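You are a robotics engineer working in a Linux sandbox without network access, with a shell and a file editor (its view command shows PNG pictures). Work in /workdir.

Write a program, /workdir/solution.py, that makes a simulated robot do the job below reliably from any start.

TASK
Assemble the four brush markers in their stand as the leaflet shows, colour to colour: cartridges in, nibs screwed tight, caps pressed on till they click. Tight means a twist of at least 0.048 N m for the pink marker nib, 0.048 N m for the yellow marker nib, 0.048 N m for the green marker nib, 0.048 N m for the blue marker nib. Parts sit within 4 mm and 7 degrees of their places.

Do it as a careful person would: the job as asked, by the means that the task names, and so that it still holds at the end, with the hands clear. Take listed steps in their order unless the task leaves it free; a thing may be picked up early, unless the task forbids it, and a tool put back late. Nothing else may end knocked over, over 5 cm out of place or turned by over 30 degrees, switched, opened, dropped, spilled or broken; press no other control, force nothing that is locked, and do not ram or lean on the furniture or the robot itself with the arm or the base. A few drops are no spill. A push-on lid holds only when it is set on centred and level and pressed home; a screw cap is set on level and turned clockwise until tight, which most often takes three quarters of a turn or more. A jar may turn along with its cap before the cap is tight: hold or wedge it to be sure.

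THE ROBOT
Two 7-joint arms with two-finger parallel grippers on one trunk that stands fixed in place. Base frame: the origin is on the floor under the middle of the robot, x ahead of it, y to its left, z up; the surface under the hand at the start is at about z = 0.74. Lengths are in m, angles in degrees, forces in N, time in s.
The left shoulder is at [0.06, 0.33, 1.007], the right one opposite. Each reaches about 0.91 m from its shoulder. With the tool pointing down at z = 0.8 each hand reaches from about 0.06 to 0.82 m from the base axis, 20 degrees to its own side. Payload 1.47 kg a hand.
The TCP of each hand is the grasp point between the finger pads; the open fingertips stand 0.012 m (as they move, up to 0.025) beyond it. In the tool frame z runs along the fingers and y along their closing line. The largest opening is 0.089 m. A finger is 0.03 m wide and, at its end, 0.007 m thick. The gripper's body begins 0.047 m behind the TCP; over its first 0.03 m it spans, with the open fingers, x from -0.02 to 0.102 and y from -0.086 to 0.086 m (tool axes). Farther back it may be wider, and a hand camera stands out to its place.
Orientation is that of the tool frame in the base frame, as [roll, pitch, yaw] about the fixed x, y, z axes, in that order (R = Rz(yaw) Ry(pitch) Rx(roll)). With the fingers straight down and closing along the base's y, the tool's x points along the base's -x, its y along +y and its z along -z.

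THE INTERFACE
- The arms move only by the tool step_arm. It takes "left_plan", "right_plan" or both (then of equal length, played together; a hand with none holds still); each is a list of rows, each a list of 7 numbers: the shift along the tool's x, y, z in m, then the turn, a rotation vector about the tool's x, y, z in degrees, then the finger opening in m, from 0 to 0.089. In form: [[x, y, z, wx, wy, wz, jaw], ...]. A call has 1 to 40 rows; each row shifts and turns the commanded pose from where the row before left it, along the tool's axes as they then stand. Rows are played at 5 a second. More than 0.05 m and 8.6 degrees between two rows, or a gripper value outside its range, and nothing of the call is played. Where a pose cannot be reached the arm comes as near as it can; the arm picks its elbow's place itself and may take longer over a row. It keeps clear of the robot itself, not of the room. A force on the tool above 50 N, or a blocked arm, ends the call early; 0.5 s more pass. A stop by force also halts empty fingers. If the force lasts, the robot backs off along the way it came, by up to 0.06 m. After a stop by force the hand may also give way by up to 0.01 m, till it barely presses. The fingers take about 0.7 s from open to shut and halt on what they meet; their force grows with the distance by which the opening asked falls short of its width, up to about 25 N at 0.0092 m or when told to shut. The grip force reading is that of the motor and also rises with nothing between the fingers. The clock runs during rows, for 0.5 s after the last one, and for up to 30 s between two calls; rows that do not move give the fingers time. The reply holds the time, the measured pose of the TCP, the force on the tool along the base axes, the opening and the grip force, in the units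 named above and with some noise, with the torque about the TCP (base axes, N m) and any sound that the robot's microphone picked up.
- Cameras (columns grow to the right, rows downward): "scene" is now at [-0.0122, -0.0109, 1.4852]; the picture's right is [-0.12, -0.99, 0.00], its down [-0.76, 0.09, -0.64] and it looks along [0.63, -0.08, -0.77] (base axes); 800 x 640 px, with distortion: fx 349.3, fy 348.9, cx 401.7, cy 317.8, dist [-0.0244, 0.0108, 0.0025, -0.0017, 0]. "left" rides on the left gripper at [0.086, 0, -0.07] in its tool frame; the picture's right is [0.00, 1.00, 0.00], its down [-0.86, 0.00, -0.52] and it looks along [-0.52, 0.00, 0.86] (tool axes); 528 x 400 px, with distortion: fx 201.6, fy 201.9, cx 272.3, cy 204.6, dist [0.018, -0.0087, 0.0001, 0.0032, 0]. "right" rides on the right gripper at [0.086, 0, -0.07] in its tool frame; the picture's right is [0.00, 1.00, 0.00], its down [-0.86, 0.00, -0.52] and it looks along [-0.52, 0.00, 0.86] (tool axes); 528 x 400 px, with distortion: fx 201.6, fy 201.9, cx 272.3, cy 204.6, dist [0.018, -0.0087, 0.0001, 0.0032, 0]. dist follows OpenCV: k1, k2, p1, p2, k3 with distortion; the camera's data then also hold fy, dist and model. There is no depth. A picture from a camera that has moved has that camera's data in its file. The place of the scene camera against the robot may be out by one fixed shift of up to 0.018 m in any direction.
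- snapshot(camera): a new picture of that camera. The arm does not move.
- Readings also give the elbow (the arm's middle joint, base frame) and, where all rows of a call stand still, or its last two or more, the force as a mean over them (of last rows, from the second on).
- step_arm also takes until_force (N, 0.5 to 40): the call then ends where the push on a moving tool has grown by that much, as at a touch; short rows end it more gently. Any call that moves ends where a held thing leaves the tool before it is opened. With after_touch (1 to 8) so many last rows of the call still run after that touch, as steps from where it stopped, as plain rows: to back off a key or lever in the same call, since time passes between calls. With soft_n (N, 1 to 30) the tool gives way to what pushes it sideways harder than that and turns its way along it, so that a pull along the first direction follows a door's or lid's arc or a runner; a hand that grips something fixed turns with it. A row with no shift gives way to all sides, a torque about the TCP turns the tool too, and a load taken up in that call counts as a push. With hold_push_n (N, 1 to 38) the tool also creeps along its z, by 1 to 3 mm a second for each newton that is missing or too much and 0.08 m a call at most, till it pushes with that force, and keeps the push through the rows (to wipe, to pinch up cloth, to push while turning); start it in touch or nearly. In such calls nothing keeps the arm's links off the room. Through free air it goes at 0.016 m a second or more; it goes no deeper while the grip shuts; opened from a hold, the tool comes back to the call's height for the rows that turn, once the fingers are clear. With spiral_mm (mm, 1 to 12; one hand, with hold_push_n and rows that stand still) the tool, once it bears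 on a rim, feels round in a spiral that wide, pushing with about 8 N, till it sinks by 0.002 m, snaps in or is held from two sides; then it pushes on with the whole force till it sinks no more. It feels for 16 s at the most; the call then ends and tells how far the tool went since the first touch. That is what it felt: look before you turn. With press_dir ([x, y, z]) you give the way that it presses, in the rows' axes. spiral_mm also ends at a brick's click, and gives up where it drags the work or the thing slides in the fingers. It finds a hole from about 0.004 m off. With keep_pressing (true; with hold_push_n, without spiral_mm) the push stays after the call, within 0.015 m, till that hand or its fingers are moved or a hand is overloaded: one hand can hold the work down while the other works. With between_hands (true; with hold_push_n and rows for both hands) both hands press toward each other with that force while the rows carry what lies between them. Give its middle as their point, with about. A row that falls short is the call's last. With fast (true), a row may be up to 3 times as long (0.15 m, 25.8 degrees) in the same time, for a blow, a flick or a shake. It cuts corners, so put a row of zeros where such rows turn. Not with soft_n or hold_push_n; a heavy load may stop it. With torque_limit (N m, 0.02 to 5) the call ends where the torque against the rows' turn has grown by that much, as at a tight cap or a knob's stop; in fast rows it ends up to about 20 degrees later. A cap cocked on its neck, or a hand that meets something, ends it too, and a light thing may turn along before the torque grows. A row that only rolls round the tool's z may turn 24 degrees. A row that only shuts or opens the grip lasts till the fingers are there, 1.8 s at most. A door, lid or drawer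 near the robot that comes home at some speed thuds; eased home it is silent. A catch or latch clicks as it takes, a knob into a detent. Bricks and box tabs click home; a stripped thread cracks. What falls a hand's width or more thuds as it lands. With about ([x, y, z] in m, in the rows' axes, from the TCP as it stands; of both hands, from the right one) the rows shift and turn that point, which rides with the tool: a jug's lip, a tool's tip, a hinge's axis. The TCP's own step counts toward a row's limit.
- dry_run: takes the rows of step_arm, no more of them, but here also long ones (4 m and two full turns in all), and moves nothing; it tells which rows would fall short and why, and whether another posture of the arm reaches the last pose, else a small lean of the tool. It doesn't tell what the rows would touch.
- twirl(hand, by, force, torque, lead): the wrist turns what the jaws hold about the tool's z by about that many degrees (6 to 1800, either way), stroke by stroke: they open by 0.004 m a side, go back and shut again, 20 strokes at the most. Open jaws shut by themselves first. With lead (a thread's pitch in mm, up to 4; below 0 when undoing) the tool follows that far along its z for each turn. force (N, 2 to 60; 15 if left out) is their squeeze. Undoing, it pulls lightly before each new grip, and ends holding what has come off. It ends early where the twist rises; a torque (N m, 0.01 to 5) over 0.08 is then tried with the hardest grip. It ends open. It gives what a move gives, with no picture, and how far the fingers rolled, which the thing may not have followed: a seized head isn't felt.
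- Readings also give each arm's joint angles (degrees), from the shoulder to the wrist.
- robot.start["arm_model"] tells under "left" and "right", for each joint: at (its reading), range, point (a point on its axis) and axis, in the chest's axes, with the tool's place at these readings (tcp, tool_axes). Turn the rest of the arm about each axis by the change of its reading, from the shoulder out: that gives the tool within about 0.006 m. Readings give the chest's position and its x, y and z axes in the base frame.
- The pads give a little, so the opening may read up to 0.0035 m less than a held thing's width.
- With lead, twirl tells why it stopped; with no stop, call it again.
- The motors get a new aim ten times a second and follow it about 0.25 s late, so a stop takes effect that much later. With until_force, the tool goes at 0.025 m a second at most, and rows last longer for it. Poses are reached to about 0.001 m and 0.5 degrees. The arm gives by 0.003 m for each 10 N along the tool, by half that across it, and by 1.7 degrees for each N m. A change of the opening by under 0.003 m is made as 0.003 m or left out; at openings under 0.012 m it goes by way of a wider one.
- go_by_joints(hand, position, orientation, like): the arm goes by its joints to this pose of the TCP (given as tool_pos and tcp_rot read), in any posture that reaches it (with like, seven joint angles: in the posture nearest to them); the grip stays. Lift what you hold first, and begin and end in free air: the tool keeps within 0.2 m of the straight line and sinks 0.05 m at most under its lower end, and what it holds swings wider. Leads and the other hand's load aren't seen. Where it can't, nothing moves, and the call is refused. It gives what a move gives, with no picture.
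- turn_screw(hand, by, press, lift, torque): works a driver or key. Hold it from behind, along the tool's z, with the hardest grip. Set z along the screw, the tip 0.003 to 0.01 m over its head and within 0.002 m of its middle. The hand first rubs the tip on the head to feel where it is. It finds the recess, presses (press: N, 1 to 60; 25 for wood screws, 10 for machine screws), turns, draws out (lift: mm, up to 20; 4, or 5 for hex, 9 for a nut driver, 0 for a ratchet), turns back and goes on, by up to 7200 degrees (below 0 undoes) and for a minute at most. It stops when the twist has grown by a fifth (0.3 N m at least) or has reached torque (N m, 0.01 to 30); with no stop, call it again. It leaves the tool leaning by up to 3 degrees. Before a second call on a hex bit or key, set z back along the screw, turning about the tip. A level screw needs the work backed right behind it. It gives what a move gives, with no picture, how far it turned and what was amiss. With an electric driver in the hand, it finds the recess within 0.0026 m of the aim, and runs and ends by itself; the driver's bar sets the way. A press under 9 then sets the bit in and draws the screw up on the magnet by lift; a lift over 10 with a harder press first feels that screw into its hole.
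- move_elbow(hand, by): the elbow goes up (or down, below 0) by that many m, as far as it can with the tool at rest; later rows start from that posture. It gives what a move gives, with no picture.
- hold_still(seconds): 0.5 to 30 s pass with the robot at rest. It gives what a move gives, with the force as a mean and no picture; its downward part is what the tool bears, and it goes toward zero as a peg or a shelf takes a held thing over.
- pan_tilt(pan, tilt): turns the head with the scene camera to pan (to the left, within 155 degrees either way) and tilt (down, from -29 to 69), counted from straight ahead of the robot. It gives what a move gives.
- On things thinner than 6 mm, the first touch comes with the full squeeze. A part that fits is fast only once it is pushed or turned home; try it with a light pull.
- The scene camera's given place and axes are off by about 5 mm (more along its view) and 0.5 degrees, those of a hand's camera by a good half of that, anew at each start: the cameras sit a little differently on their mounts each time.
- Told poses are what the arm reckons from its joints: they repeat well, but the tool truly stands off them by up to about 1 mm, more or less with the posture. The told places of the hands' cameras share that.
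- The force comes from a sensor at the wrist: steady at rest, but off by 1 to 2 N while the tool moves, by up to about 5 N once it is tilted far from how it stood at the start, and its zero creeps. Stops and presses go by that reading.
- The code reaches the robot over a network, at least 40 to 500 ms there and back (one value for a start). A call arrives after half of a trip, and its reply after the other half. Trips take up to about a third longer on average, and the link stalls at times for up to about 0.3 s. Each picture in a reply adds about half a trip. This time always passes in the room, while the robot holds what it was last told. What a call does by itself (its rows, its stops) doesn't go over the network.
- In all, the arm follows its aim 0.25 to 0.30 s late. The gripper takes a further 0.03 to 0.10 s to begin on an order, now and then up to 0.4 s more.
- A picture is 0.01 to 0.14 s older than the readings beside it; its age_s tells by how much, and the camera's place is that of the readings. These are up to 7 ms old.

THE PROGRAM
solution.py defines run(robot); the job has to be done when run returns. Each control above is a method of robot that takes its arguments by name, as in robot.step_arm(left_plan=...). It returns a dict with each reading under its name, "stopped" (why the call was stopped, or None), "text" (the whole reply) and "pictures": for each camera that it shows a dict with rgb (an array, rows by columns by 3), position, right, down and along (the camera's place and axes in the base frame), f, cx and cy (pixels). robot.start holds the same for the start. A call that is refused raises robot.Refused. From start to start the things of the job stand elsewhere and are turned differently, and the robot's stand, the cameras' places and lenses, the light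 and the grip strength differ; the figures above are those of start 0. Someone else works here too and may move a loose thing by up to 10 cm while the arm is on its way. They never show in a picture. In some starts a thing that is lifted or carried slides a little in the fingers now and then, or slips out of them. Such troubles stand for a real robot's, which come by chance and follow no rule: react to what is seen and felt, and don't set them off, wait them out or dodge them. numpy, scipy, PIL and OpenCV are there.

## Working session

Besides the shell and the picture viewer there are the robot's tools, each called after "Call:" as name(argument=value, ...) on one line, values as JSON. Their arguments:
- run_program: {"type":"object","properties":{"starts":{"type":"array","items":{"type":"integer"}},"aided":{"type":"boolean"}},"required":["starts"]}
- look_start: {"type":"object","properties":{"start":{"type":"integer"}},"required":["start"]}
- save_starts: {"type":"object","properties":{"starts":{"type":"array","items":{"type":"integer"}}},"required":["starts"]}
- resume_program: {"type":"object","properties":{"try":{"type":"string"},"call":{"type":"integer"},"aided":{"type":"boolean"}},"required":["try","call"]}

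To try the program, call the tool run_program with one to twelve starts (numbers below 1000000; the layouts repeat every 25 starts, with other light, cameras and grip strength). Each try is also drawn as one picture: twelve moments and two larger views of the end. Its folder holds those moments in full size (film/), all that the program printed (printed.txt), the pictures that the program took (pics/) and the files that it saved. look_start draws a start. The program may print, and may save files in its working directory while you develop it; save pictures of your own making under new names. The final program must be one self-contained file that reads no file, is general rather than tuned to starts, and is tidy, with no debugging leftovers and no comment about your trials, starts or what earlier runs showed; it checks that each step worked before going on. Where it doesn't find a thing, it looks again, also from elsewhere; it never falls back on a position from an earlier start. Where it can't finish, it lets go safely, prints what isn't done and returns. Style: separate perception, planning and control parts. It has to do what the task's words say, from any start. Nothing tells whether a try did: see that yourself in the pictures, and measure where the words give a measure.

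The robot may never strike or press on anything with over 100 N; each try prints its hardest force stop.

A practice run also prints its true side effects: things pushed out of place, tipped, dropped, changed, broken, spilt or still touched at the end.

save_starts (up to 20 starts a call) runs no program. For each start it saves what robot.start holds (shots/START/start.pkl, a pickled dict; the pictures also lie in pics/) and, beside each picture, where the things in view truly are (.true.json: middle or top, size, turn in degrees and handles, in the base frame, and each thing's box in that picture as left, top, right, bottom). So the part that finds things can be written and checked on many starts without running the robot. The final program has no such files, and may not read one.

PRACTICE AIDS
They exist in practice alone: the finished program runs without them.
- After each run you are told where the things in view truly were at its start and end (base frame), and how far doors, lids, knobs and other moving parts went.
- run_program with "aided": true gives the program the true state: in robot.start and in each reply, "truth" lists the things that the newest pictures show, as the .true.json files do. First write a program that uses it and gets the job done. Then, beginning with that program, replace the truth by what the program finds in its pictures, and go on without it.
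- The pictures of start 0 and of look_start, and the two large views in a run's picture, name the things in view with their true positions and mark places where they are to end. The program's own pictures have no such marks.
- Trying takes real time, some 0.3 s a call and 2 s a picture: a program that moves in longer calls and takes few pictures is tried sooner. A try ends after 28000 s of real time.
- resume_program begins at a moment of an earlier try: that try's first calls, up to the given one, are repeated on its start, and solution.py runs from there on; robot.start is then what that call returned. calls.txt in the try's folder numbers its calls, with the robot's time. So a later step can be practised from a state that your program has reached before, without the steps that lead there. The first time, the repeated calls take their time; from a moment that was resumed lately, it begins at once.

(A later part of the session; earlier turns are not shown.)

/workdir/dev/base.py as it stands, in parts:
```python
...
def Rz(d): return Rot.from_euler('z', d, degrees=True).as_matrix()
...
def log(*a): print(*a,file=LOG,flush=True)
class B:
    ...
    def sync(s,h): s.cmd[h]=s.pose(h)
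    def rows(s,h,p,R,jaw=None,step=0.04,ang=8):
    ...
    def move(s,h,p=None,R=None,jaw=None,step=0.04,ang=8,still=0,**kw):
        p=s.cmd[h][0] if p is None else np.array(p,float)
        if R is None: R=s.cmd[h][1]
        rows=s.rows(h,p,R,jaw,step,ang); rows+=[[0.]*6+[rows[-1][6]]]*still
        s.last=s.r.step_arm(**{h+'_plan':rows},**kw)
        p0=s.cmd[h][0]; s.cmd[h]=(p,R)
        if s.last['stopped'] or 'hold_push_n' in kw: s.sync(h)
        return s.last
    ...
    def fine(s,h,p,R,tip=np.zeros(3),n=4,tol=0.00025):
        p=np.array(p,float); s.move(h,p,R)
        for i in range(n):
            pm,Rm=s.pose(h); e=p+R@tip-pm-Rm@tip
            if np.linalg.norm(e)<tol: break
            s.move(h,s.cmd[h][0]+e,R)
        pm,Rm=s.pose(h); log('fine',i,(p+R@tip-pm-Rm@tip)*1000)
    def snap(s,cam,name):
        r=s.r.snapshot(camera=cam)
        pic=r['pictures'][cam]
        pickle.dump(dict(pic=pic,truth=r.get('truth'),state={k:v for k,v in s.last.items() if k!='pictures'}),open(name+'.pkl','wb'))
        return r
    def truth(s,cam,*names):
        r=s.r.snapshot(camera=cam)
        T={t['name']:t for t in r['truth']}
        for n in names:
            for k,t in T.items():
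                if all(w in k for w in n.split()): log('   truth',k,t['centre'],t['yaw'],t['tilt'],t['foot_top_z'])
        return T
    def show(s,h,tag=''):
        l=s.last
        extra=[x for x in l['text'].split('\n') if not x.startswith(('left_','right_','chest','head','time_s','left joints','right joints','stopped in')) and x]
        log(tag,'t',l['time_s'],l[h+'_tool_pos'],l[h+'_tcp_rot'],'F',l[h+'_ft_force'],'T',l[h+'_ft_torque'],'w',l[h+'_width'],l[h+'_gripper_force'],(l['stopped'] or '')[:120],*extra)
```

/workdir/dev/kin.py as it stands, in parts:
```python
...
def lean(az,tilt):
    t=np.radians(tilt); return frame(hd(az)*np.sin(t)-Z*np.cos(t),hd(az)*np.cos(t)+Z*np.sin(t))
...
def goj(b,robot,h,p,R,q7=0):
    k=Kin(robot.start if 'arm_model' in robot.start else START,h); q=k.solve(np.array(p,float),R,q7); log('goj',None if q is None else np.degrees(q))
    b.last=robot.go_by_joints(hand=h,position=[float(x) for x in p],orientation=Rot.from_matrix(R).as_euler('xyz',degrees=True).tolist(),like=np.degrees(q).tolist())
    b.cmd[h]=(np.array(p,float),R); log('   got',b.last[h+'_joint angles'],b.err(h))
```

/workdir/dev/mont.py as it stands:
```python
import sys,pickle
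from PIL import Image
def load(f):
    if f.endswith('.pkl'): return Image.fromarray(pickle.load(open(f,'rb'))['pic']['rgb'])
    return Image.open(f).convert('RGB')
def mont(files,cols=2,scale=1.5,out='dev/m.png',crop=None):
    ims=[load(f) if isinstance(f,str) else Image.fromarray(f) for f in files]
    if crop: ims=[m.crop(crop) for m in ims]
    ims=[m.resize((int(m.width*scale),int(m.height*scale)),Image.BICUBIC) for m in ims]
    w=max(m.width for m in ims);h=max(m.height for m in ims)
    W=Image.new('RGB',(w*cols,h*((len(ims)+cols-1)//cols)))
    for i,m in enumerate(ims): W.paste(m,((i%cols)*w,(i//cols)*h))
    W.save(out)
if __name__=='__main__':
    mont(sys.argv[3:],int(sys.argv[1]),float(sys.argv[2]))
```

View /workdir/dev/m.png

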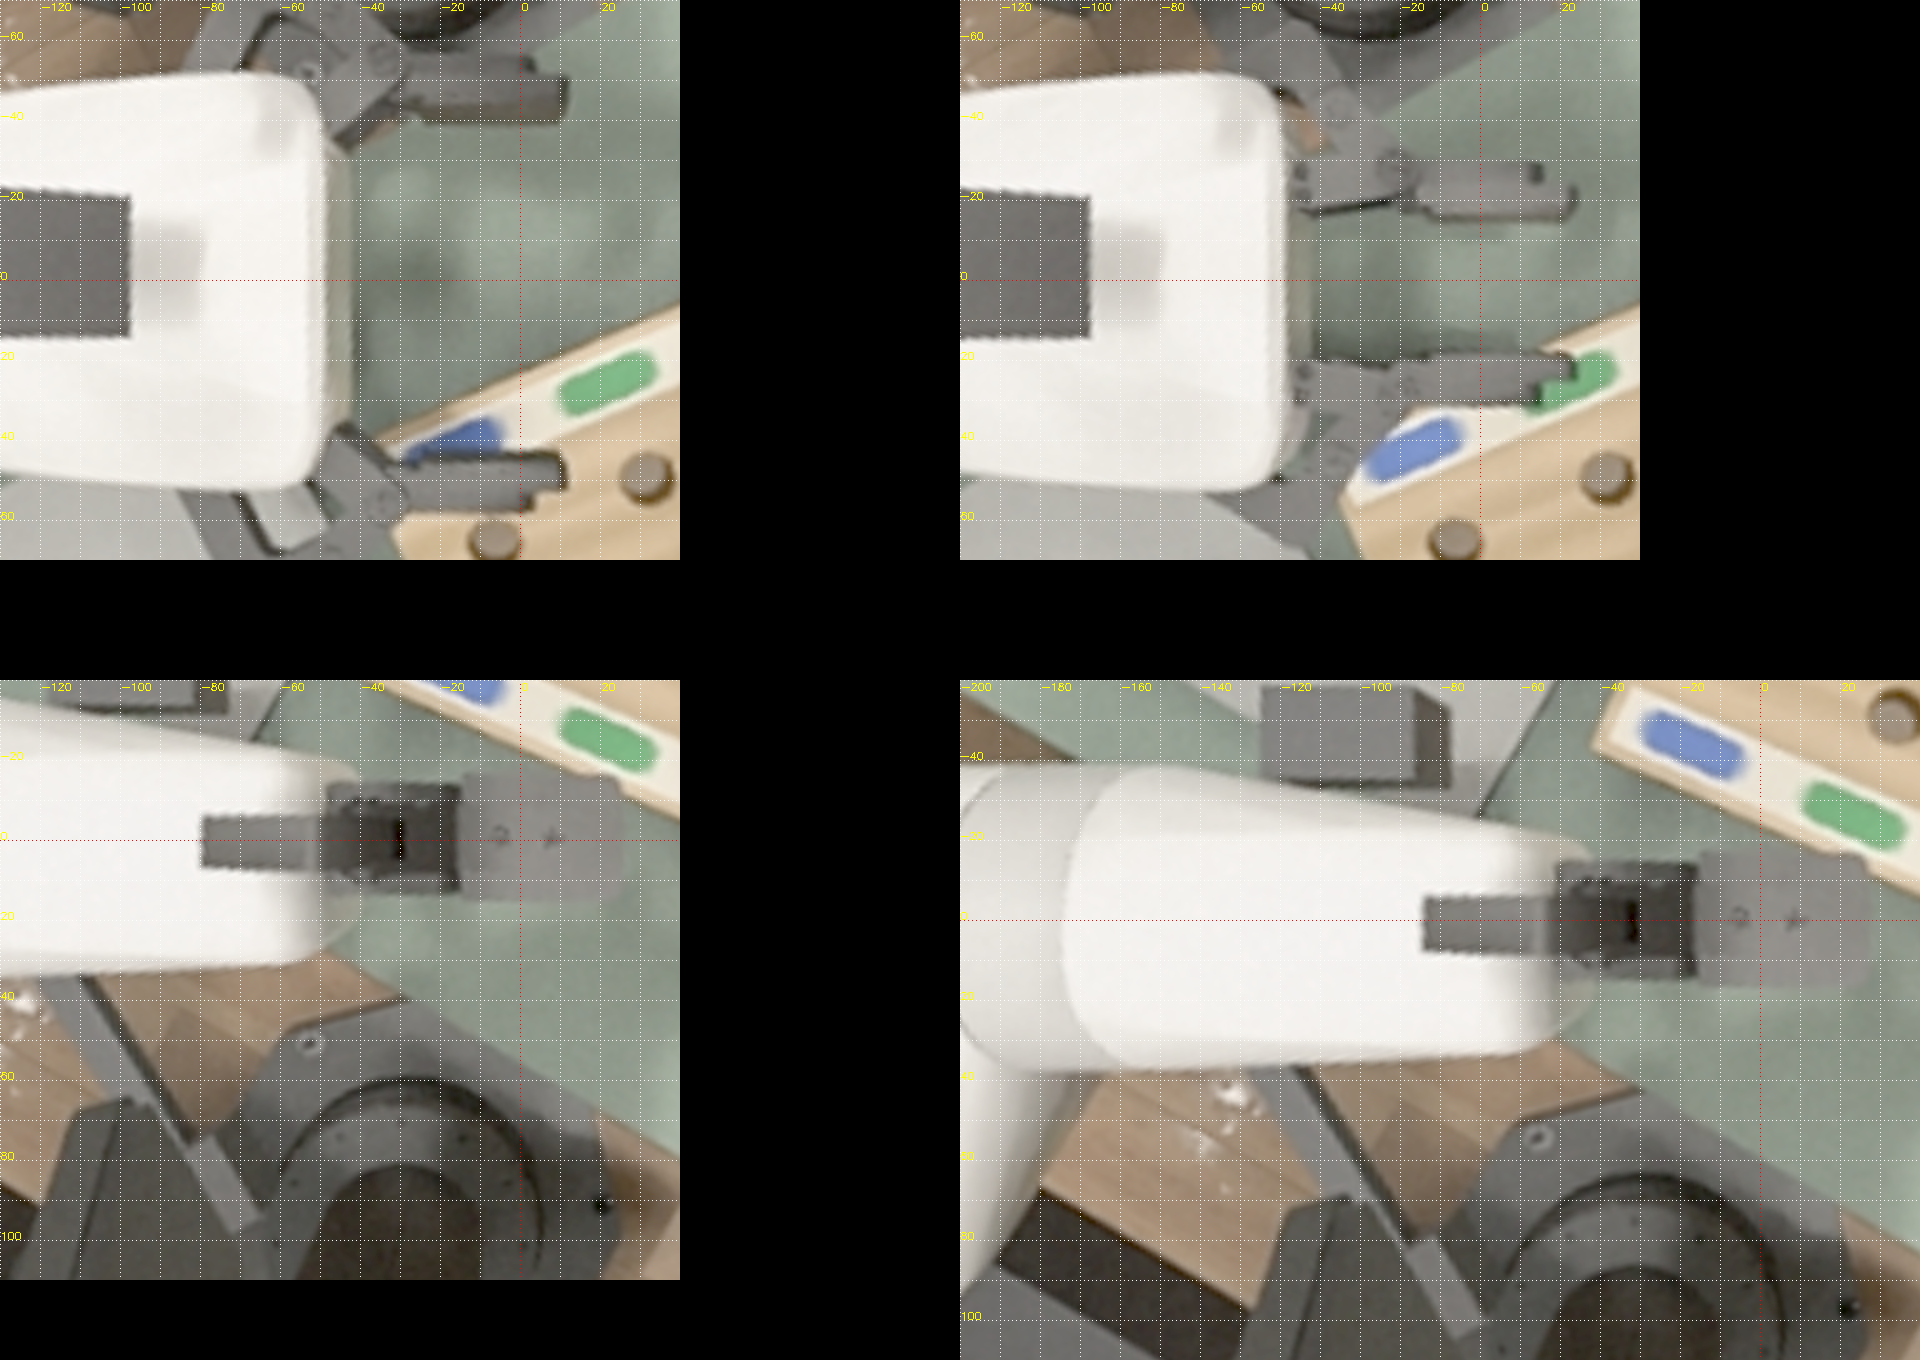

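```bash
cd /workdir
tail -3 runs/006_start0/calls.txt
cat dev/base.py dev/kin.py dev/st0.py > solution.py; cat >> solution.py <<'E'
def run(robot):
    b=B(robot); h='right'
    hole=np.array([.5335,-.049,0]); bt=np.array([-18.93,0,21.71])/1000
    b.move(h,[0.6,-0.3,1.0],lean(90,0)); log(b.last[h+'_joint angles'])
    b.move(h,[0.55,-0.25,1.0],lean(10,0)); log(b.last[h+'_joint angles'])
    b.move(h,[0.55,-0.2,0.98],lean(15,40)); log(b.last[h+'_joint angles'])
    R2=lean(15,82)
    b.move(h,hole+0.95*Z-R2@bt,R2); b.show(h); log(b.last[h+'_joint angles'],b.last[h+'_elbow'])
    b.move(h,hole+0.87*Z-R2@bt); b.snap(h,'n4')
    b.fine(h,hole+0.855*Z-R2@bt,R2,bt); b.show(h); log(b.last[h+'_joint angles'],b.last[h+'_elbow']); b.snap(h,'n5'); b.truth(h,'yellow')
    b.move(h,b.cmd[h][0]-0.035*Z,step=0.002,until_force=2); b.show(h,'set'); b.snap(h,'n6'); b.truth(h,'yellow nib','yellow barrel');b.snap('scene','n9')
    b.move(h,jaw=0.035); b.truth(h,'yellow nib','yellow barrel')
    b.move(h,b.cmd[h][0]-0.05*R2[:,2]); b.snap(h,'n7'); b.truth(h,'yellow nib','yellow barrel')
    b.move(h,b.cmd[h][0]+0.12*Z); b.snap('scene','n8')
    b.move(h,hole+0.95*Z,lean(30,0)); b.show(h); log(b.last[h+'_joint angles'])
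    b.fine(h,hole+0.86*Z,lean(30,0)); b.snap(h,'n10')
E
```

```text
110 131.3 s snapshot
111 133.2 s step_arm
112 133.2 s snapshot
```

Call:
resume_program(try="runs/006_start0", call=111, aided=true)

```text
start 0: the program ran to its end; ended at 164 s after 31 calls; force stops 0; side effects: none; picture: runs/007_start0/film.png
truly, at the start (base frame, m): marker stand middle [0.522, -0.08, 0.759], turned -96.0 degrees; pink marker barrel middle [0.608, 0.285, 0.785], turned -90.0 degrees; pink ink cartridge middle [0.493, 0.225, 0.775], turned -90.0 degrees; yellow marker barrel middle [0.608, 0.165, 0.785], turned -90.0 degrees; yellow ink cartridge middle [0.493, 0.285, 0.775], turned -90.0 degrees; green marker barrel middle [0.608, 0.345, 0.785], turned -90.0 degrees; green ink cartridge middle [0.493, 0.165, 0.775], turned -90.0 degrees; blue marker barrel middle [0.608, 0.225, 0.785], turned -90.0 degrees; blue ink cartridge middle [0.493, 0.345, 0.775], turned -90.0 degrees; pink marker nib middle [0.64, -0.439, 0.759], turned 115.0 degrees; pink marker cap middle [0.54, -0.454, 0.759], turned 120.0 degrees; yellow marker nib middle [0.688, -0.333, 0.759], turned 179.0 degrees; yellow marker cap middle [0.667, -0.275, 0.759], turned -84.0 degrees; green marker nib middle [0.468, -0.378, 0.759], turned -82.0 degrees; green marker cap middle [0.565, -0.346, 0.759], turned -170.0 degrees; blue marker nib middle [0.566, -0.28, 0.759], turned -29.0 degrees
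truly, at the end (base frame, m): marker stand middle [0.522, -0.08, 0.759], turned -96.0 degrees; pink marker barrel middle [0.608, 0.285, 0.785], turned -90.0 degrees; pink ink cartridge middle [0.493, 0.225, 0.775], turned -90.0 degrees; yellow marker barrel middle [0.534, -0.049, 0.793], turned -115.0 degrees; yellow ink cartridge middle [0.533, -0.048, 0.819], turned -81.0 degrees; green marker barrel middle [0.608, 0.345, 0.785], turned -90.0 degrees; green ink cartridge middle [0.493, 0.165, 0.775], turned -90.0 degrees; blue marker barrel middle [0.608, 0.225, 0.785], turned -90.0 degrees; blue ink cartridge middle [0.493, 0.345, 0.775], turned -90.0 degrees; pink marker nib middle [0.64, -0.439, 0.759], turned 115.0 degrees; pink marker cap middle [0.54, -0.454, 0.759], turned 120.0 degrees; yellow marker nib middle [0.534, -0.049, 0.862], turned -164.0 degrees; yellow marker cap middle [0.667, -0.275, 0.759], turned -84.0 degrees; green marker nib middle [0.468, -0.378, 0.759], turned -83.0 degrees; green marker cap middle [0.565, -0.346, 0.759], turned -170.0 degrees; blue marker nib middle [0.566, -0.28, 0.759], turned -30.0 degrees
```

```bash
cd /workdir; D=$(ls -d runs/* | tail -1); cat $D/log.txt | cut -c1-330;  python3 dev/mont.py 3 1.0 $D/{n4,n5,n6,n7,n10}.pkl; tail -3 $D/calls.txt
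```

```text
[-6.1, 13.0, 10.6, 95.5, -2.6, 71.8, -85.0]
[1.6, 4.1, 8.2, 106.8, -1.1, 69.1, -0.1]
[7.8, -12.0, 8.2, 146.3, 8.9, 5.2, -7.4]
 t 141.5 [0.5164, -0.0547, 0.9707] [179.1, -82.1, 15.6] F [0.2, 0.1, 0.5] T [-0.08, 0.08, 0.01] w 0.0195 24.8 
[-0.4, 36.7, 51.2, 143.2, 30.0, -86.0, -30.0] [0.2619, -0.2912, 1.2219]
fine 3 [ 0.25  0.41 -0.43]
 t 146.9 [0.515, -0.0542, 0.8772] [179.4, -82.0, 15.4] F [0.3, -0.1, 0.2] T [-0.06, 0.05, 0.03] w 0.0195 25.7 
[13.2, 51.4, 33.1, 137.5, 22.0, -94.8, -22.2] [0.3029, -0.2439, 1.1561]
   truth yellow marker barrel [0.533, -0.048, 0.793] -115.0 0 [0.752, 0.835]
   truth yellow ink cartridge [0.533, -0.049, 0.819] -82.0 0 [0.788, 0.85]
   truth yellow marker nib [0.533, -0.05, 0.883] -164.0 0 [0.853, 0.912]
   truth yellow marker cap [0.667, -0.275, 0.759] -84.0 90 [0.749, 0.769]
set t 150.2 [0.5161, -0.0539, 0.8589] [179.6, -82.1, 15.1] F [0.1, 0.1, 1.1] T [-0.06, 0.06, -0.01] w 0.0195 25.0 stopped in row 12 (right hand): the force on the tool changed by as much as was asked; the commanded pose now lies on th
   truth yellow marker nib [0.534, -0.05, 0.864] -164.0 0 [0.835, 0.894]
   truth yellow marker barrel [0.534, -0.048, 0.793] -115.0 0 [0.752, 0.835]
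   truth yellow marker nib [0.534, -0.049, 0.862] -164.0 0 [0.833, 0.892]
   truth yellow marker barrel [0.534, -0.049, 0.793] -115.0 0 [0.752, 0.835]
   truth yellow marker nib [0.534, -0.049, 0.862] -164.0 0 [0.833, 0.892]
   truth yellow marker barrel [0.534, -0.049, 0.793] -115.0 0 [0.752, 0.835]
 t 158.8 [0.5331, -0.0483, 0.9498] [179.8, 0.2, 30.4] F [0.3, 0.0, -0.1] T [0.01, 0.02, 0.01] w 0.0351 0.1 
[82.2, 29.8, -63.2, 97.9, 27.9, 70.1, -18.2]
fine 3 [ 0.3 -0.1  0. ]
140 162.7 s step_arm
141 163.6 s step_arm
142 163.7 s snapshot
```

View /workdir/dev/m.png

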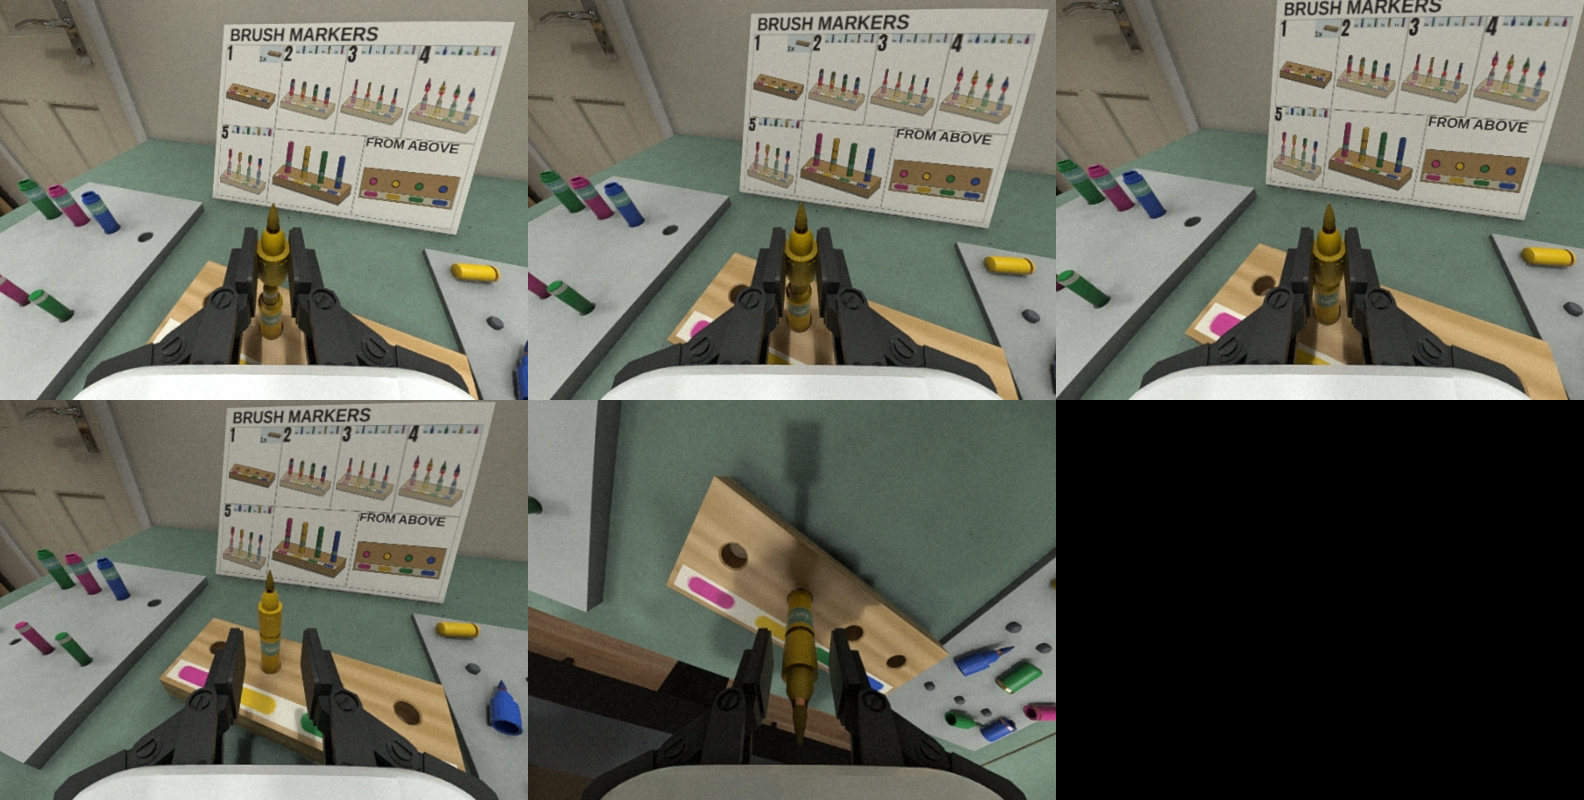

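```bash
cd /workdir; cat dev/base.py dev/kin.py dev/st0.py > solution.py; cat >> solution.py <<'E'
def run(robot):
    b=B(robot); h='right'
    hole=np.array([.5335,-.049,0])
    def tr(): b.truth(h,'yellow nib','yellow barrel')
    def turn(a,**kw):
        n=int(abs(a)//5); b.move(h,R=b.cmd[h][1]@Rz(a),ang=5,still=kw.pop('still',3),**kw); b.show(h,'turn %s %s'%(a,kw)); tr()
    b.move(h,R=b.cmd[h][1]@Rz(-100)); b.fine(h,hole+0.86*Z,b.cmd[h][1])
    b.move(h,jaw=0,still=3); b.show(h,'grip'); tr()
    turn(30); turn(30)
    turn(30,hold_push_n=5); turn(30,hold_push_n=10); turn(30,hold_push_n=20); turn(60,hold_push_n=20,torque_limit=0.07)
    for i in range(4):
        b.move(h,jaw=0.032); tr(); b.move(h,R=b.cmd[h][1]@Rz(-150)); b.move(h,jaw=0,still=3)
        turn(150,hold_push_n=20,torque_limit=0.07)
    b.move(h,jaw=0.032); tr()
E
```

```text
(no output)
```

Call:
resume_program(try="runs/007_start0", call=142, aided=true)

```text
start 0: the program ran to its end; ended at 218 s after 42 calls; force stops 0; side effects: mr nib yellow is still touched; picture: runs/008_start0/film.png
truly, at the start (base frame, m): marker stand middle [0.522, -0.08, 0.759], turned -96.0 degrees; pink marker barrel middle [0.608, 0.285, 0.785], turned -90.0 degrees; pink ink cartridge middle [0.493, 0.225, 0.775], turned -90.0 degrees; yellow marker barrel middle [0.608, 0.165, 0.785], turned -90.0 degrees; yellow ink cartridge middle [0.493, 0.285, 0.775], turned -90.0 degrees; green marker barrel middle [0.608, 0.345, 0.785], turned -90.0 degrees; green ink cartridge middle [0.493, 0.165, 0.775], turned -90.0 degrees; blue marker barrel middle [0.608, 0.225, 0.785], turned -90.0 degrees; blue ink cartridge middle [0.493, 0.345, 0.775], turned -90.0 degrees; pink marker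 nib middle [0.64, -0.439, 0.759], turned 115.0 degrees; pink marker cap middle [0.54, -0.454, 0.759], turned 120.0 degrees; yellow marker nib middle [0.688, -0.333, 0.759], turned 179.0 degrees; yellow marker cap middle [0.667, -0.275, 0.759], turned -84.0 degrees; green marker nib middle [0.468, -0.378, 0.759], turned -82.0 degrees; green marker cap middle [0.565, -0.346, 0.759], turned -170.0 degrees; blue marker nib middle [0.566, -0.28, 0.759], turned -29.0 degrees
truly, at the end (base frame, m): marker stand middle [0.522, -0.08, 0.759], turned -96.0 degrees; pink marker barrel middle [0.608, 0.285, 0.785], turned -90.0 degrees; pink ink cartridge middle [0.493, 0.225, 0.775], turned -90.0 degrees; yellow marker barrel middle [0.534, -0.049, 0.794], turned -122.0 degrees; yellow ink cartridge middle [0.535, -0.048, 0.819], turned -89.0 degrees; green marker barrel middle [0.608, 0.345, 0.785], turned -90.0 degrees; green ink cartridge middle [0.493, 0.165, 0.775], turned -90.0 degrees; blue marker barrel middle [0.608, 0.225, 0.785], turned -90.0 degrees; blue ink cartridge middle [0.493, 0.345, 0.775], turned -90.0 degrees; pink marker cap middle [0.54, -0.454, 0.759], turned 120.0 degrees; yellow marker nib middle [0.536, -0.048, 0.862], turned 71.0 degrees; yellow marker cap middle [0.667, -0.275, 0.759], turned -84.0 degrees; green marker nib middle [0.468, -0.378, 0.759], turned -83.0 degrees; green marker cap middle [0.565, -0.346, 0.759], turned -170.0 degrees; blue marker nib middle [0.566, -0.28, 0.759], turned -30.0 degrees; blue marker cap middle [0.477, -0.437, 0.759], turned -2.0 degrees
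```

```bash
cd /workdir; D=$(ls -d runs/* | tail -1); cat $D/log.txt | cut -c1-400 | sed 's/yellow marker//'
```

```text
fine 0 [0.  0.2 0.1]
grip t 169.4 [0.5343, -0.0495, 0.8599] [-179.8, 0.4, 130.1] F [0.2, 0.0, 0.5] T [-0.03, 0.02, 0.01] w 0.0195 25.0 
   truth  nib [0.534, -0.048, 0.862] -164.0 0 [0.833, 0.892]
   truth  barrel [0.534, -0.049, 0.793] -115.0 0 [0.752, 0.835]
turn 30 {} t 172.0 [0.5338, -0.0498, 0.8599] [-179.7, 0.4, 100.2] F [-0.1, -0.2, 0.0] T [-0.04, 0.07, 0.01] w 0.0195 24.7 
   truth  nib [0.534, -0.048, 0.862] 166.0 0 [0.833, 0.892]
   truth  barrel [0.534, -0.048, 0.794] -145.0 0 [0.752, 0.835]
turn 30 {} t 174.6 [0.5329, -0.05, 0.8597] [-179.9, 0.6, 70.1] F [-2.7, -0.7, 0.6] T [-0.04, 0.21, 0.02] w 0.0195 24.9 
   truth  nib [0.534, -0.048, 0.862] 136.0 0 [0.833, 0.892]
   truth  barrel [0.534, -0.049, 0.794] -165.0 0 [0.752, 0.835]
turn 30 {'hold_push_n': 5} t 177.2 [0.5334, -0.0492, 0.8594] [-179.8, 0.6, 40.2] F [-3.8, -0.4, 5.9] T [0.01, 0.31, 0.02] w 0.0195 25.1 
   truth  nib [0.536, -0.048, 0.862] 106.0 1 [0.832, 0.892]
   truth  barrel [0.534, -0.049, 0.793] -167.0 1 [0.752, 0.835]
turn 30 {'hold_push_n': 10} t 179.7 [0.5347, -0.0485, 0.8593] [-179.8, 0.3, 10.0] F [-4.2, -0.4, 10.3] T [0.01, 0.24, 0.0] w 0.0195 25.4 
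   truth  nib [0.539, -0.048, 0.862] 75.0 3 [0.832, 0.892]
   truth  barrel [0.535, -0.049, 0.794] -168.0 3 [0.752, 0.836]
turn 30 {'hold_push_n': 20} t 182.3 [0.5356, -0.0486, 0.8585] [-179.8, -0.4, -19.7] F [-5.8, -0.9, 20.3] T [-0.17, 0.21, 0.0] w 0.0195 24.6 
   truth  nib [0.54, -0.05, 0.862] 46.0 4 [0.831, 0.892]
   truth  barrel [0.536, -0.049, 0.793] -169.0 4 [0.751, 0.836]
turn 60 {'hold_push_n': 20, 'torque_limit': 0.07} t 186.1 [0.5357, -0.0483, 0.8573] [179.7, -0.1, -79.9] F [-6.0, 0.0, 19.2] T [-0.1, 0.41, 0.01] w 0.0195 24.7 
   truth  nib [0.537, -0.052, 0.861] -17.0 3 [0.831, 0.891]
   truth  barrel [0.535, -0.049, 0.793] -173.0 3 [0.751, 0.836]
   truth  nib [0.534, -0.049, 0.861] -18.0 0 [0.832, 0.891]
   truth  barrel [0.534, -0.049, 0.793] -174.0 0 [0.752, 0.835]
turn 150 {'hold_push_n': 20, 'torque_limit': 0.07} t 195.6 [0.5344, -0.0483, 0.8446] [-179.5, 0.0, 60.6] F [-0.7, -0.9, 1.3] T [-0.05, 0.09, 0.01] w 0.0192 24.7 stopped in row 3 (right hand): the torque grew by the amount asked; the commanded pose is now the measured one
   truth  nib [0.537, -0.047, 0.862] -19.0 2 [0.832, 0.892]
   truth  barrel [0.535, -0.048, 0.794] -174.0 2 [0.752, 0.836]
   truth  nib [0.537, -0.047, 0.862] -19.0 2 [0.832, 0.892]
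   truth  barrel [0.535, -0.048, 0.794] -174.0 2 [0.752, 0.836]
turn 150 {'hold_push_n': 20, 'torque_limit': 0.07} t 204.6 [0.5355, -0.0474, 0.8448] [179.8, -0.1, -156.8] F [-0.1, -0.4, 1.5] T [-0.04, 0.02, 0.01] w 0.0195 24.3 stopped in row 3 (right hand): the torque grew by the amount asked; the commanded pose is now the measured one
   truth  nib [0.535, -0.048, 0.862] 49.0 1 [0.832, 0.891]
   truth  barrel [0.534, -0.049, 0.794] -115.0 1 [0.752, 0.835]
   truth  nib [0.535, -0.048, 0.862] 49.0 1 [0.832, 0.891]
   truth  barrel [0.534, -0.049, 0.794] -115.0 1 [0.752, 0.835]
turn 150 {'hold_push_n': 20, 'torque_limit': 0.07} t 211.0 [0.5359, -0.0467, 0.8449] [179.4, 0.1, -119.6] F [-0.4, -0.3, 1.3] T [-0.02, 0.06, 0.0] w 0.0195 24.9 stopped in row 4 (right hand): the torque grew by the amount asked; the commanded pose is now the measured one
   truth  nib [0.535, -0.049, 0.862] 79.0 1 [0.832, 0.891]
   truth  barrel [0.534, -0.049, 0.794] -115.0 1 [0.752, 0.835]
   truth  nib [0.535, -0.049, 0.862] 79.0 1 [0.832, 0.891]
   truth  barrel [0.534, -0.049, 0.794] -115.0 1 [0.752, 0.835]
turn 150 {'hold_push_n': 20, 'torque_limit': 0.07} t 216.3 [0.5368, -0.0461, 0.8453] [179.3, 0.3, -120.7] F [0.0, -0.3, 0.8] T [-0.04, 0.0, 0.01] w 0.0195 25.2 stopped in row 4 (right hand): the torque grew by the amount asked; the commanded pose is now the measured one
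   truth  nib [0.536, -0.048, 0.862] 71.0 1 [0.832, 0.892]
   truth  barrel [0.534, -0.049, 0.794] -122.0 1 [0.752, 0.835]
   truth  nib [0.536, -0.048, 0.862] 71.0 1 [0.832, 0.892]
   truth  barrel [0.534, -0.049, 0.794] -122.0 1 [0.752, 0.835]
```

```bash
cd /workdir
cat dev/base.py dev/kin.py dev/st0.py > solution.py; cat >> solution.py <<'E'
def run(robot):
    b=B(robot); h='right'; g='left'
    hole=np.array([.5335,-.049,0])
    def tr(): b.truth(h,'yellow nib','yellow barrel')
    def J(h): log('   q',b.last[h+'_joint angles'],b.last[h+'_elbow'])
    b.move(h,hole+0.98*Z); goj(b,robot,h,[0.5,-0.3,1.0],lean(20,0))
    b.move(g,[0.45,0.1,1.0],lean(5,30),0.04); J(g)
    R=lean(5,85); pt=np.array([0,0,0.016])
    p=hole+0.797*Z-R@pt
    b.move(g,p-0.06*R[:,2]+0.12*Z,lean(5,60)); J(g)
    b.move(g,p-0.06*R[:,2]+0.05*Z,R); J(g)
    b.move(g,p-0.06*R[:,2],R,step=0.01,until_force=3); J(g); b.show(g); b.snap(g,'h0'); T=b.truth(g,'leaflet','board'); log(T.keys())
    b.fine(g,p,R,pt); b.show(g); J(g); b.move(g,jaw=0,still=3); b.show(g,'hold'); b.snap(g,'h1')
    b.move(h,hole+0.95*Z,lean(30,0),0.03); b.fine(h,hole+0.861*Z,lean(30,0)); b.show(h); J(h); b.snap(h,'h2'); b.snap('scene','h3'); tr()
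    for i in range(3):
        b.last=robot.twirl(hand=h,by=360,force=25,torque=0.06,lead=2); b.sync(h); b.show(h,'twirl'); b.show(g); J(h); tr()
        if b.last['stopped']: log(b.last['stopped'])
    b.snap(g,'h4')
E
```

```text
(no output)
```

Call:
resume_program(try="runs/007_start0", call=142, aided=true)

```text
start 0: the program ran to its end; ended at 281 s after 31 calls; force stops 0; side effects: mr barrel yellow is still touched; picture: runs/009_start0/film.png
truly, at the start (base frame, m): marker stand middle [0.522, -0.08, 0.759], turned -96.0 degrees; pink marker barrel middle [0.608, 0.285, 0.785], turned -90.0 degrees; pink ink cartridge middle [0.493, 0.225, 0.775], turned -90.0 degrees; yellow marker barrel middle [0.608, 0.165, 0.785], turned -90.0 degrees; yellow ink cartridge middle [0.493, 0.285, 0.775], turned -90.0 degrees; green marker barrel middle [0.608, 0.345, 0.785], turned -90.0 degrees; green ink cartridge middle [0.493, 0.165, 0.775], turned -90.0 degrees; blue marker barrel middle [0.608, 0.225, 0.785], turned -90.0 degrees; blue ink cartridge middle [0.493, 0.345, 0.775], turned -90.0 degrees; pink marker nib middle [0.64, -0.439, 0.759], turned 115.0 degrees; pink marker cap middle [0.54, -0.454, 0.759], turned 120.0 degrees; yellow marker nib middle [0.688, -0.333, 0.759], turned 179.0 degrees; yellow marker cap middle [0.667, -0.275, 0.759], turned -84.0 degrees; green marker nib middle [0.468, -0.378, 0.759], turned -82.0 degrees; green marker cap middle [0.565, -0.346, 0.759], turned -170.0 degrees; blue marker nib middle [0.566, -0.28, 0.759], turned -29.0 degrees
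truly, at the end (base frame, m): marker stand middle [0.522, -0.08, 0.759], turned -96.0 degrees; pink marker barrel middle [0.608, 0.285, 0.785], turned -90.0 degrees; pink ink cartridge middle [0.493, 0.225, 0.775], turned -90.0 degrees; yellow marker barrel middle [0.534, -0.049, 0.794], turned -116.0 degrees; green ink cartridge middle [0.493, 0.165, 0.775], turned -90.0 degrees; blue marker barrel middle [0.608, 0.225, 0.785], turned -90.0 degrees; blue ink cartridge middle [0.493, 0.345, 0.775], turned -90.0 degrees; pink marker nib middle [0.64, -0.439, 0.759], turned 115.0 degrees; pink marker cap middle [0.54, -0.454, 0.759], turned 120.0 degrees; yellow marker nib middle [0.534, -0.049, 0.858], turned -156.0 degrees; yellow marker cap middle [0.667, -0.275, 0.759], turned -84.0 degrees; green marker nib middle [0.468, -0.378, 0.759], turned -83.0 degrees; green marker cap middle [0.565, -0.346, 0.759], turned -170.0 degrees; blue marker nib middle [0.566, -0.28, 0.759], turned -30.0 degrees; blue marker cap middle [0.477, -0.437, 0.759], turned -2.0 degrees; brush marker leaflet middle [0.84, -0.081, 0.873], turned -88.0 degrees
```

```bash
cd /workdir; D=$(ls -d runs/* | tail -1); cat $D/log.txt | cut -c1-500 | sed 's/yellow marker//'; tail -12 $D/calls.txt; python3 dev/mont.py 3 1.0 $D/{h0,h2,h4}.pkl
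```

```text
goj [  1.89  -6.6    1.88 118.74   0.24  67.84 -16.33]
   got [3.0, -6.5, 0.8, 118.6, 0.1, 68.0, -16.5] [ 0.4  -0.6   0.3  -0.03  0.09  0.2 ]
   q [12.0, -20.9, 23.5, 140.0, -18.1, 37.4, 53.4] [-0.002, 0.3221, 1.298]
   q [7.7, 18.9, 56.4, 125.6, -93.3, 65.4, 128.4] [0.175, 0.27, 1.275]
   q [29.5, 40.3, 40.7, 125.9, -118.1, 98.6, 150.6] [0.2339, 0.1919, 1.2049]
   q [32.8, 48.3, 36.8, 122.6, -121.0, 101.3, 154.1] [0.2499, 0.1699, 1.1698]
 t 175.2 [0.4582, -0.0558, 0.8042] [-179.9, -85.0, 4.8] F [0.2, -1.7, 1.2] T [0.01, 0.2, 0.25] w 0.04 0.0 
dict_keys(['marker stand', 'pink marker barrel', 'pink ink cartridge', ' barrel', 'green marker barrel', 'green ink cartridge', 'blue marker barrel', 'blue ink cartridge', 'pink marker nib', 'pink marker cap', 'yellow marker nib', 'yellow marker cap', 'green marker nib', 'green marker cap', 'blue marker nib', 'blue marker cap'])
fine 3 [-0.48  0.14 -0.21]
 t 179.9 [0.5181, -0.0505, 0.7986] [179.9, -85.0, 5.0] F [0.3, -1.6, 1.1] T [0.01, 0.17, 0.24] w 0.04 0.0 
   q [28.6, 50.0, 33.6, 117.8, -127.4, 95.6, 151.6] [0.268, 0.183, 1.1619]
hold t 181.8 [0.5181, -0.0502, 0.7986] [-179.6, -85.0, 4.5] F [0.2, -0.5, 1.4] T [0.03, 0.15, 0.26] w 0.0192 24.6 
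fine 3 [-0.7 -0.1  0.4]
 t 190.1 [0.5342, -0.0489, 0.8606] [179.9, -0.2, 29.8] F [0.1, -0.1, 0.2] T [0.01, 0.01, 0.01] w 0.0304 0.1 
   q [18.9, 22.4, 13.2, 106.4, -6.5, 51.7, 5.3] [0.207, -0.2669, 1.2582]
   truth  nib [0.534, -0.05, 0.862] -164.0 0 [0.833, 0.892]
   truth  barrel [0.534, -0.049, 0.794] -115.0 0 [0.752, 0.835]
twirl t 218.4 [0.5329, -0.0488, 0.8588] [179.7, 0.5, 29.5] F [0.1, 0.0, 0.1] T [0.01, 0.01, 0.01] w 0.0296 0.1  fingers rolled: 360.0 strokes: 4
 t 218.4 [0.518, -0.0502, 0.7986] [-179.5, -85.0, 4.4] F [0.1, -0.3, 1.3] T [0.04, 0.17, 0.28] w 0.0192 24.8  fingers rolled: 360.0 strokes: 4
   q [19.3, 22.8, 12.9, 106.0, -6.6, 52.4, 5.8] [0.2081, -0.2661, 1.257]
   truth  nib [0.534, -0.049, 0.861] -164.0 0 [0.831, 0.89]
   truth  barrel [0.534, -0.049, 0.794] -115.0 0 [0.752, 0.835]
twirl t 246.2 [0.5333, -0.0484, 0.8571] [179.5, 0.5, 29.3] F [0.2, -0.2, 0.1] T [0.02, 0.03, 0.01] w 0.0296 0.1  fingers rolled: 360.0 strokes: 4
 t 246.2 [0.5181, -0.0502, 0.7986] [-179.5, -85.0, 4.4] F [0.2, -0.4, 1.3] T [0.04, 0.17, 0.29] w 0.0192 25.1  fingers rolled: 360.0 strokes: 4
   q [19.5, 23.0, 12.8, 106.0, -6.9, 52.2, 6.2] [0.209, -0.2649, 1.2569]
   truth  nib [0.534, -0.049, 0.859] -164.0 0 [0.83, 0.889]
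   truth  barrel [0.534, -0.049, 0.794] -116.0 0 [0.752, 0.835]
twirl t 280.7 [0.533, -0.0487, 0.8552] [179.5, 0.7, 38.0] F [0.3, -0.1, 0.0] T [0.02, 0.04, 0.02] w 0.0296 0.2 the twist at the wrist rose to the torque asked for fingers rolled: 341.0 strokes: 5 stopped: the twist at the wrist rose to the torque asked for
 t 280.7 [0.5181, -0.0502, 0.7986] [-179.5, -85.0, 4.4] F [0.0, -0.4, 1.1] T [0.04, 0.14, 0.27] w 0.0192 24.5 the twist at the wrist rose to the torque asked for fingers rolled: 341.0 strokes: 5 stopped: the twist at the wrist rose to the torque asked for
   q [18.4, 23.3, 14.0, 106.0, -7.6, 52.1, -2.0] [0.2098, -0.2671, 1.256]
   truth  nib [0.534, -0.049, 0.858] -156.0 0 [0.828, 0.887]
   truth  barrel [0.534, -0.049, 0.794] -116.0 0 [0.752, 0.835]
the twist at the wrist rose to the torque asked for
162 189.2 s step_arm
163 190.1 s step_arm
164 190.2 s snapshot
165 190.3 s snapshot
166 190.5 s snapshot
167 218.4 s twirl
168 218.6 s snapshot
169 246.2 s twirl
170 246.3 s snapshot
171 280.7 s twirl
172 280.8 s snapshot
173 280.9 s snapshot
```

```bash
cd /workdir; cp dev/m.png dev/m2.png; cat dev/base.py dev/kin.py dev/st0.py > solution.py; cat >> solution.py <<'E'
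def run(robot):
    b=B(robot); h='right'; g='left'
    b.move(h,jaw=0,still=4); b.show(h,'grip'); R0=b.cmd[h][1]; 
    def rd(a):
        b.last=robot.hold_still(seconds=1.5); l=b.last; T=b.truth(h); 
        log(a,l['right_tcp_rot'][2],l['right_ft_force'],l['right_ft_torque'],l['left_ft_force'],l['left_ft_torque'],T['yellow marker nib']['yaw'],T['yellow marker barrel']['yaw'],T['yellow marker nib']['foot_top_z'][0],[x for x in l['text'].split('\n') if 'sound' in x or 'heard' in x])
    rd(0)
    for a in [2,4,6,9,12,16,20,25,30,40,50,60,75,90,110,130]:
        r=b.move(h,R=R0@Rz(a),ang=3); 
        x=[x for x in r['text'].split('\n') if not x.startswith(('left','right','chest','head','time'))]
        if x: log(x)
        rd(a)
    b.move(h,jaw=0.03)
E
```

```text
(no output)
```

Call:
resume_program(try="runs/009_start0", call=173, aided=true)

```text
start 0: the program ran to its end; ended at 343 s after 52 calls; force stops 0; side effects: mr barrel yellow is still touched; picture: runs/010_start0/film.png
truly, at the start (base frame, m): marker stand middle [0.522, -0.08, 0.759], turned -96.0 degrees; pink marker barrel middle [0.608, 0.285, 0.785], turned -90.0 degrees; pink ink cartridge middle [0.493, 0.225, 0.775], turned -90.0 degrees; yellow marker barrel middle [0.608, 0.165, 0.785], turned -90.0 degrees; yellow ink cartridge middle [0.493, 0.285, 0.775], turned -90.0 degrees; green marker barrel middle [0.608, 0.345, 0.785], turned -90.0 degrees; green ink cartridge middle [0.493, 0.165, 0.775], turned -90.0 degrees; blue marker barrel middle [0.608, 0.225, 0.785], turned -90.0 degrees; blue ink cartridge middle [0.493, 0.345, 0.775], turned -90.0 degrees; pink marker nib middle [0.64, -0.439, 0.759], turned 115.0 degrees; pink marker cap middle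 [0.54, -0.454, 0.759], turned 120.0 degrees; yellow marker nib middle [0.688, -0.333, 0.759], turned 179.0 degrees; yellow marker cap middle [0.667, -0.275, 0.759], turned -84.0 degrees; green marker nib middle [0.468, -0.378, 0.759], turned -82.0 degrees; green marker cap middle [0.565, -0.346, 0.759], turned -170.0 degrees; blue marker nib middle [0.566, -0.28, 0.759], turned -29.0 degrees
truly, at the end (base frame, m): marker stand middle [0.522, -0.08, 0.759], turned -96.0 degrees; pink marker barrel middle [0.608, 0.285, 0.785], turned -90.0 degrees; pink ink cartridge middle [0.493, 0.225, 0.775], turned -90.0 degrees; yellow marker barrel middle [0.533, -0.049, 0.794], turned -142.0 degrees; green ink cartridge middle [0.493, 0.165, 0.775], turned -90.0 degrees; blue marker barrel middle [0.608, 0.225, 0.785], turned -90.0 degrees; blue ink cartridge middle [0.493, 0.345, 0.775], turned -90.0 degrees; pink marker nib middle [0.64, -0.439, 0.759], turned 115.0 degrees; pink marker cap middle [0.54, -0.454, 0.759], turned 120.0 degrees; yellow marker nib middle [0.532, -0.049, 0.858], turned 169.0 degrees; yellow marker cap middle [0.667, -0.275, 0.759], turned -84.0 degrees; green marker nib middle [0.468, -0.378, 0.759], turned -83.0 degrees; green marker cap middle [0.565, -0.346, 0.759], turned -170.0 degrees; blue marker nib middle [0.566, -0.28, 0.759], turned -30.0 degrees; blue marker cap middle [0.477, -0.437, 0.759], turned -2.0 degrees; brush marker leaflet middle [0.84, -0.081, 0.873], turned -88.0 degrees
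```

```bash
cd /workdir; D=$(ls -d runs/* | tail -1); cat $D/log.txt | cut -c1-300
```

```text
grip t 282.8 [0.5329, -0.0485, 0.8552] [179.6, 0.7, 38.0] F [0.3, -0.2, 0.2] T [0.02, 0.04, 0.01] w 0.0192 25.0 
0 38.0 [0.3, -0.2, 0.1] [0.02, 0.05, 0.01] [0.0, -0.2, 1.0] [0.02, 0.12, 0.25] -156.0 -116.0 0.828 []
2 36.2 [0.4, -0.4, 0.1] [0.03, 0.06, 0.1] [-0.1, 0.0, 1.1] [0.02, 0.12, 0.18] -158.0 -116.0 0.828 []
4 34.1 [0.2, -0.4, 0.0] [0.05, 0.02, 0.08] [-0.1, 0.0, 1.0] [0.03, 0.11, 0.19] -160.0 -116.0 0.828 []
6 32.0 [0.2, -0.3, 0.3] [0.03, 0.03, 0.09] [0.0, 0.0, 1.0] [0.02, 0.11, 0.19] -162.0 -116.0 0.828 []
9 29.3 [-0.1, -0.5, 0.2] [0.07, 0.15, 0.09] [-0.2, 0.0, 0.9] [0.02, 0.05, 0.18] -165.0 -116.0 0.828 []
12 26.6 [0.4, -0.6, 0.2] [0.07, 0.08, 0.19] [-0.3, 0.4, 1.1] [0.03, 0.09, 0.09] -166.0 -117.0 0.828 []
16 22.3 [0.2, -0.7, 0.3] [0.05, 0.07, 0.21] [-0.2, 0.4, 1.4] [0.01, 0.12, 0.08] -168.0 -119.0 0.828 []
20 18.6 [-1.5, -0.5, 0.2] [0.08, 0.15, 0.24] [0.6, 0.7, 1.6] [0.02, 0.16, 0.04] -170.0 -121.0 0.828 []
25 13.7 [-0.3, -0.5, 0.3] [0.14, 0.11, 0.25] [0.6, 0.9, 1.5] [-0.02, 0.1, 0.03] -172.0 -123.0 0.828 []
30 8.7 [0.3, -0.7, 0.3] [0.09, 0.06, 0.24] [0.3, 1.0, 1.8] [-0.01, 0.1, 0.05] -173.0 -123.0 0.828 []
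40 -1.4 [0.3, -1.2, 0.2] [0.1, 0.07, 0.22] [0.1, 1.1, 1.8] [-0.07, 0.09, 0.07] -173.0 -123.0 0.828 []
50 -11.6 [2.7, -0.6, 0.2] [0.2, -0.05, 0.22] [-0.5, 1.5, 2.1] [-0.12, 0.05, 0.1] -173.0 -124.0 0.828 []
60 -21.8 [2.6, -1.3, 0.2] [0.16, -0.02, 0.18] [-0.7, 1.7, 2.4] [-0.12, 0.09, 0.16] -175.0 -126.0 0.828 []
75 -36.6 [1.4, -2.9, 0.3] [0.18, -0.05, 0.23] [-0.9, 2.4, 2.7] [-0.23, 0.18, 0.11] -177.0 -128.0 0.828 []
90 -51.6 [0.1, -3.4, 0.9] [0.26, -0.08, 0.23] [1.6, 2.0, 2.0] [-0.35, 0.31, 0.1] 174.0 -137.0 0.828 []
110 -71.6 [-0.4, -3.6, 1.0] [0.1, -0.04, 0.24] [2.4, 1.3, 1.5] [-0.26, 0.25, 0.08] 170.0 -141.0 0.828 []
130 -91.5 [-2.0, -1.4, 0.8] [0.04, 0.0, 0.23] [3.1, 0.1, 1.0] [-0.06, 0.3, 0.07] 168.0 -142.0 0.828 []
```

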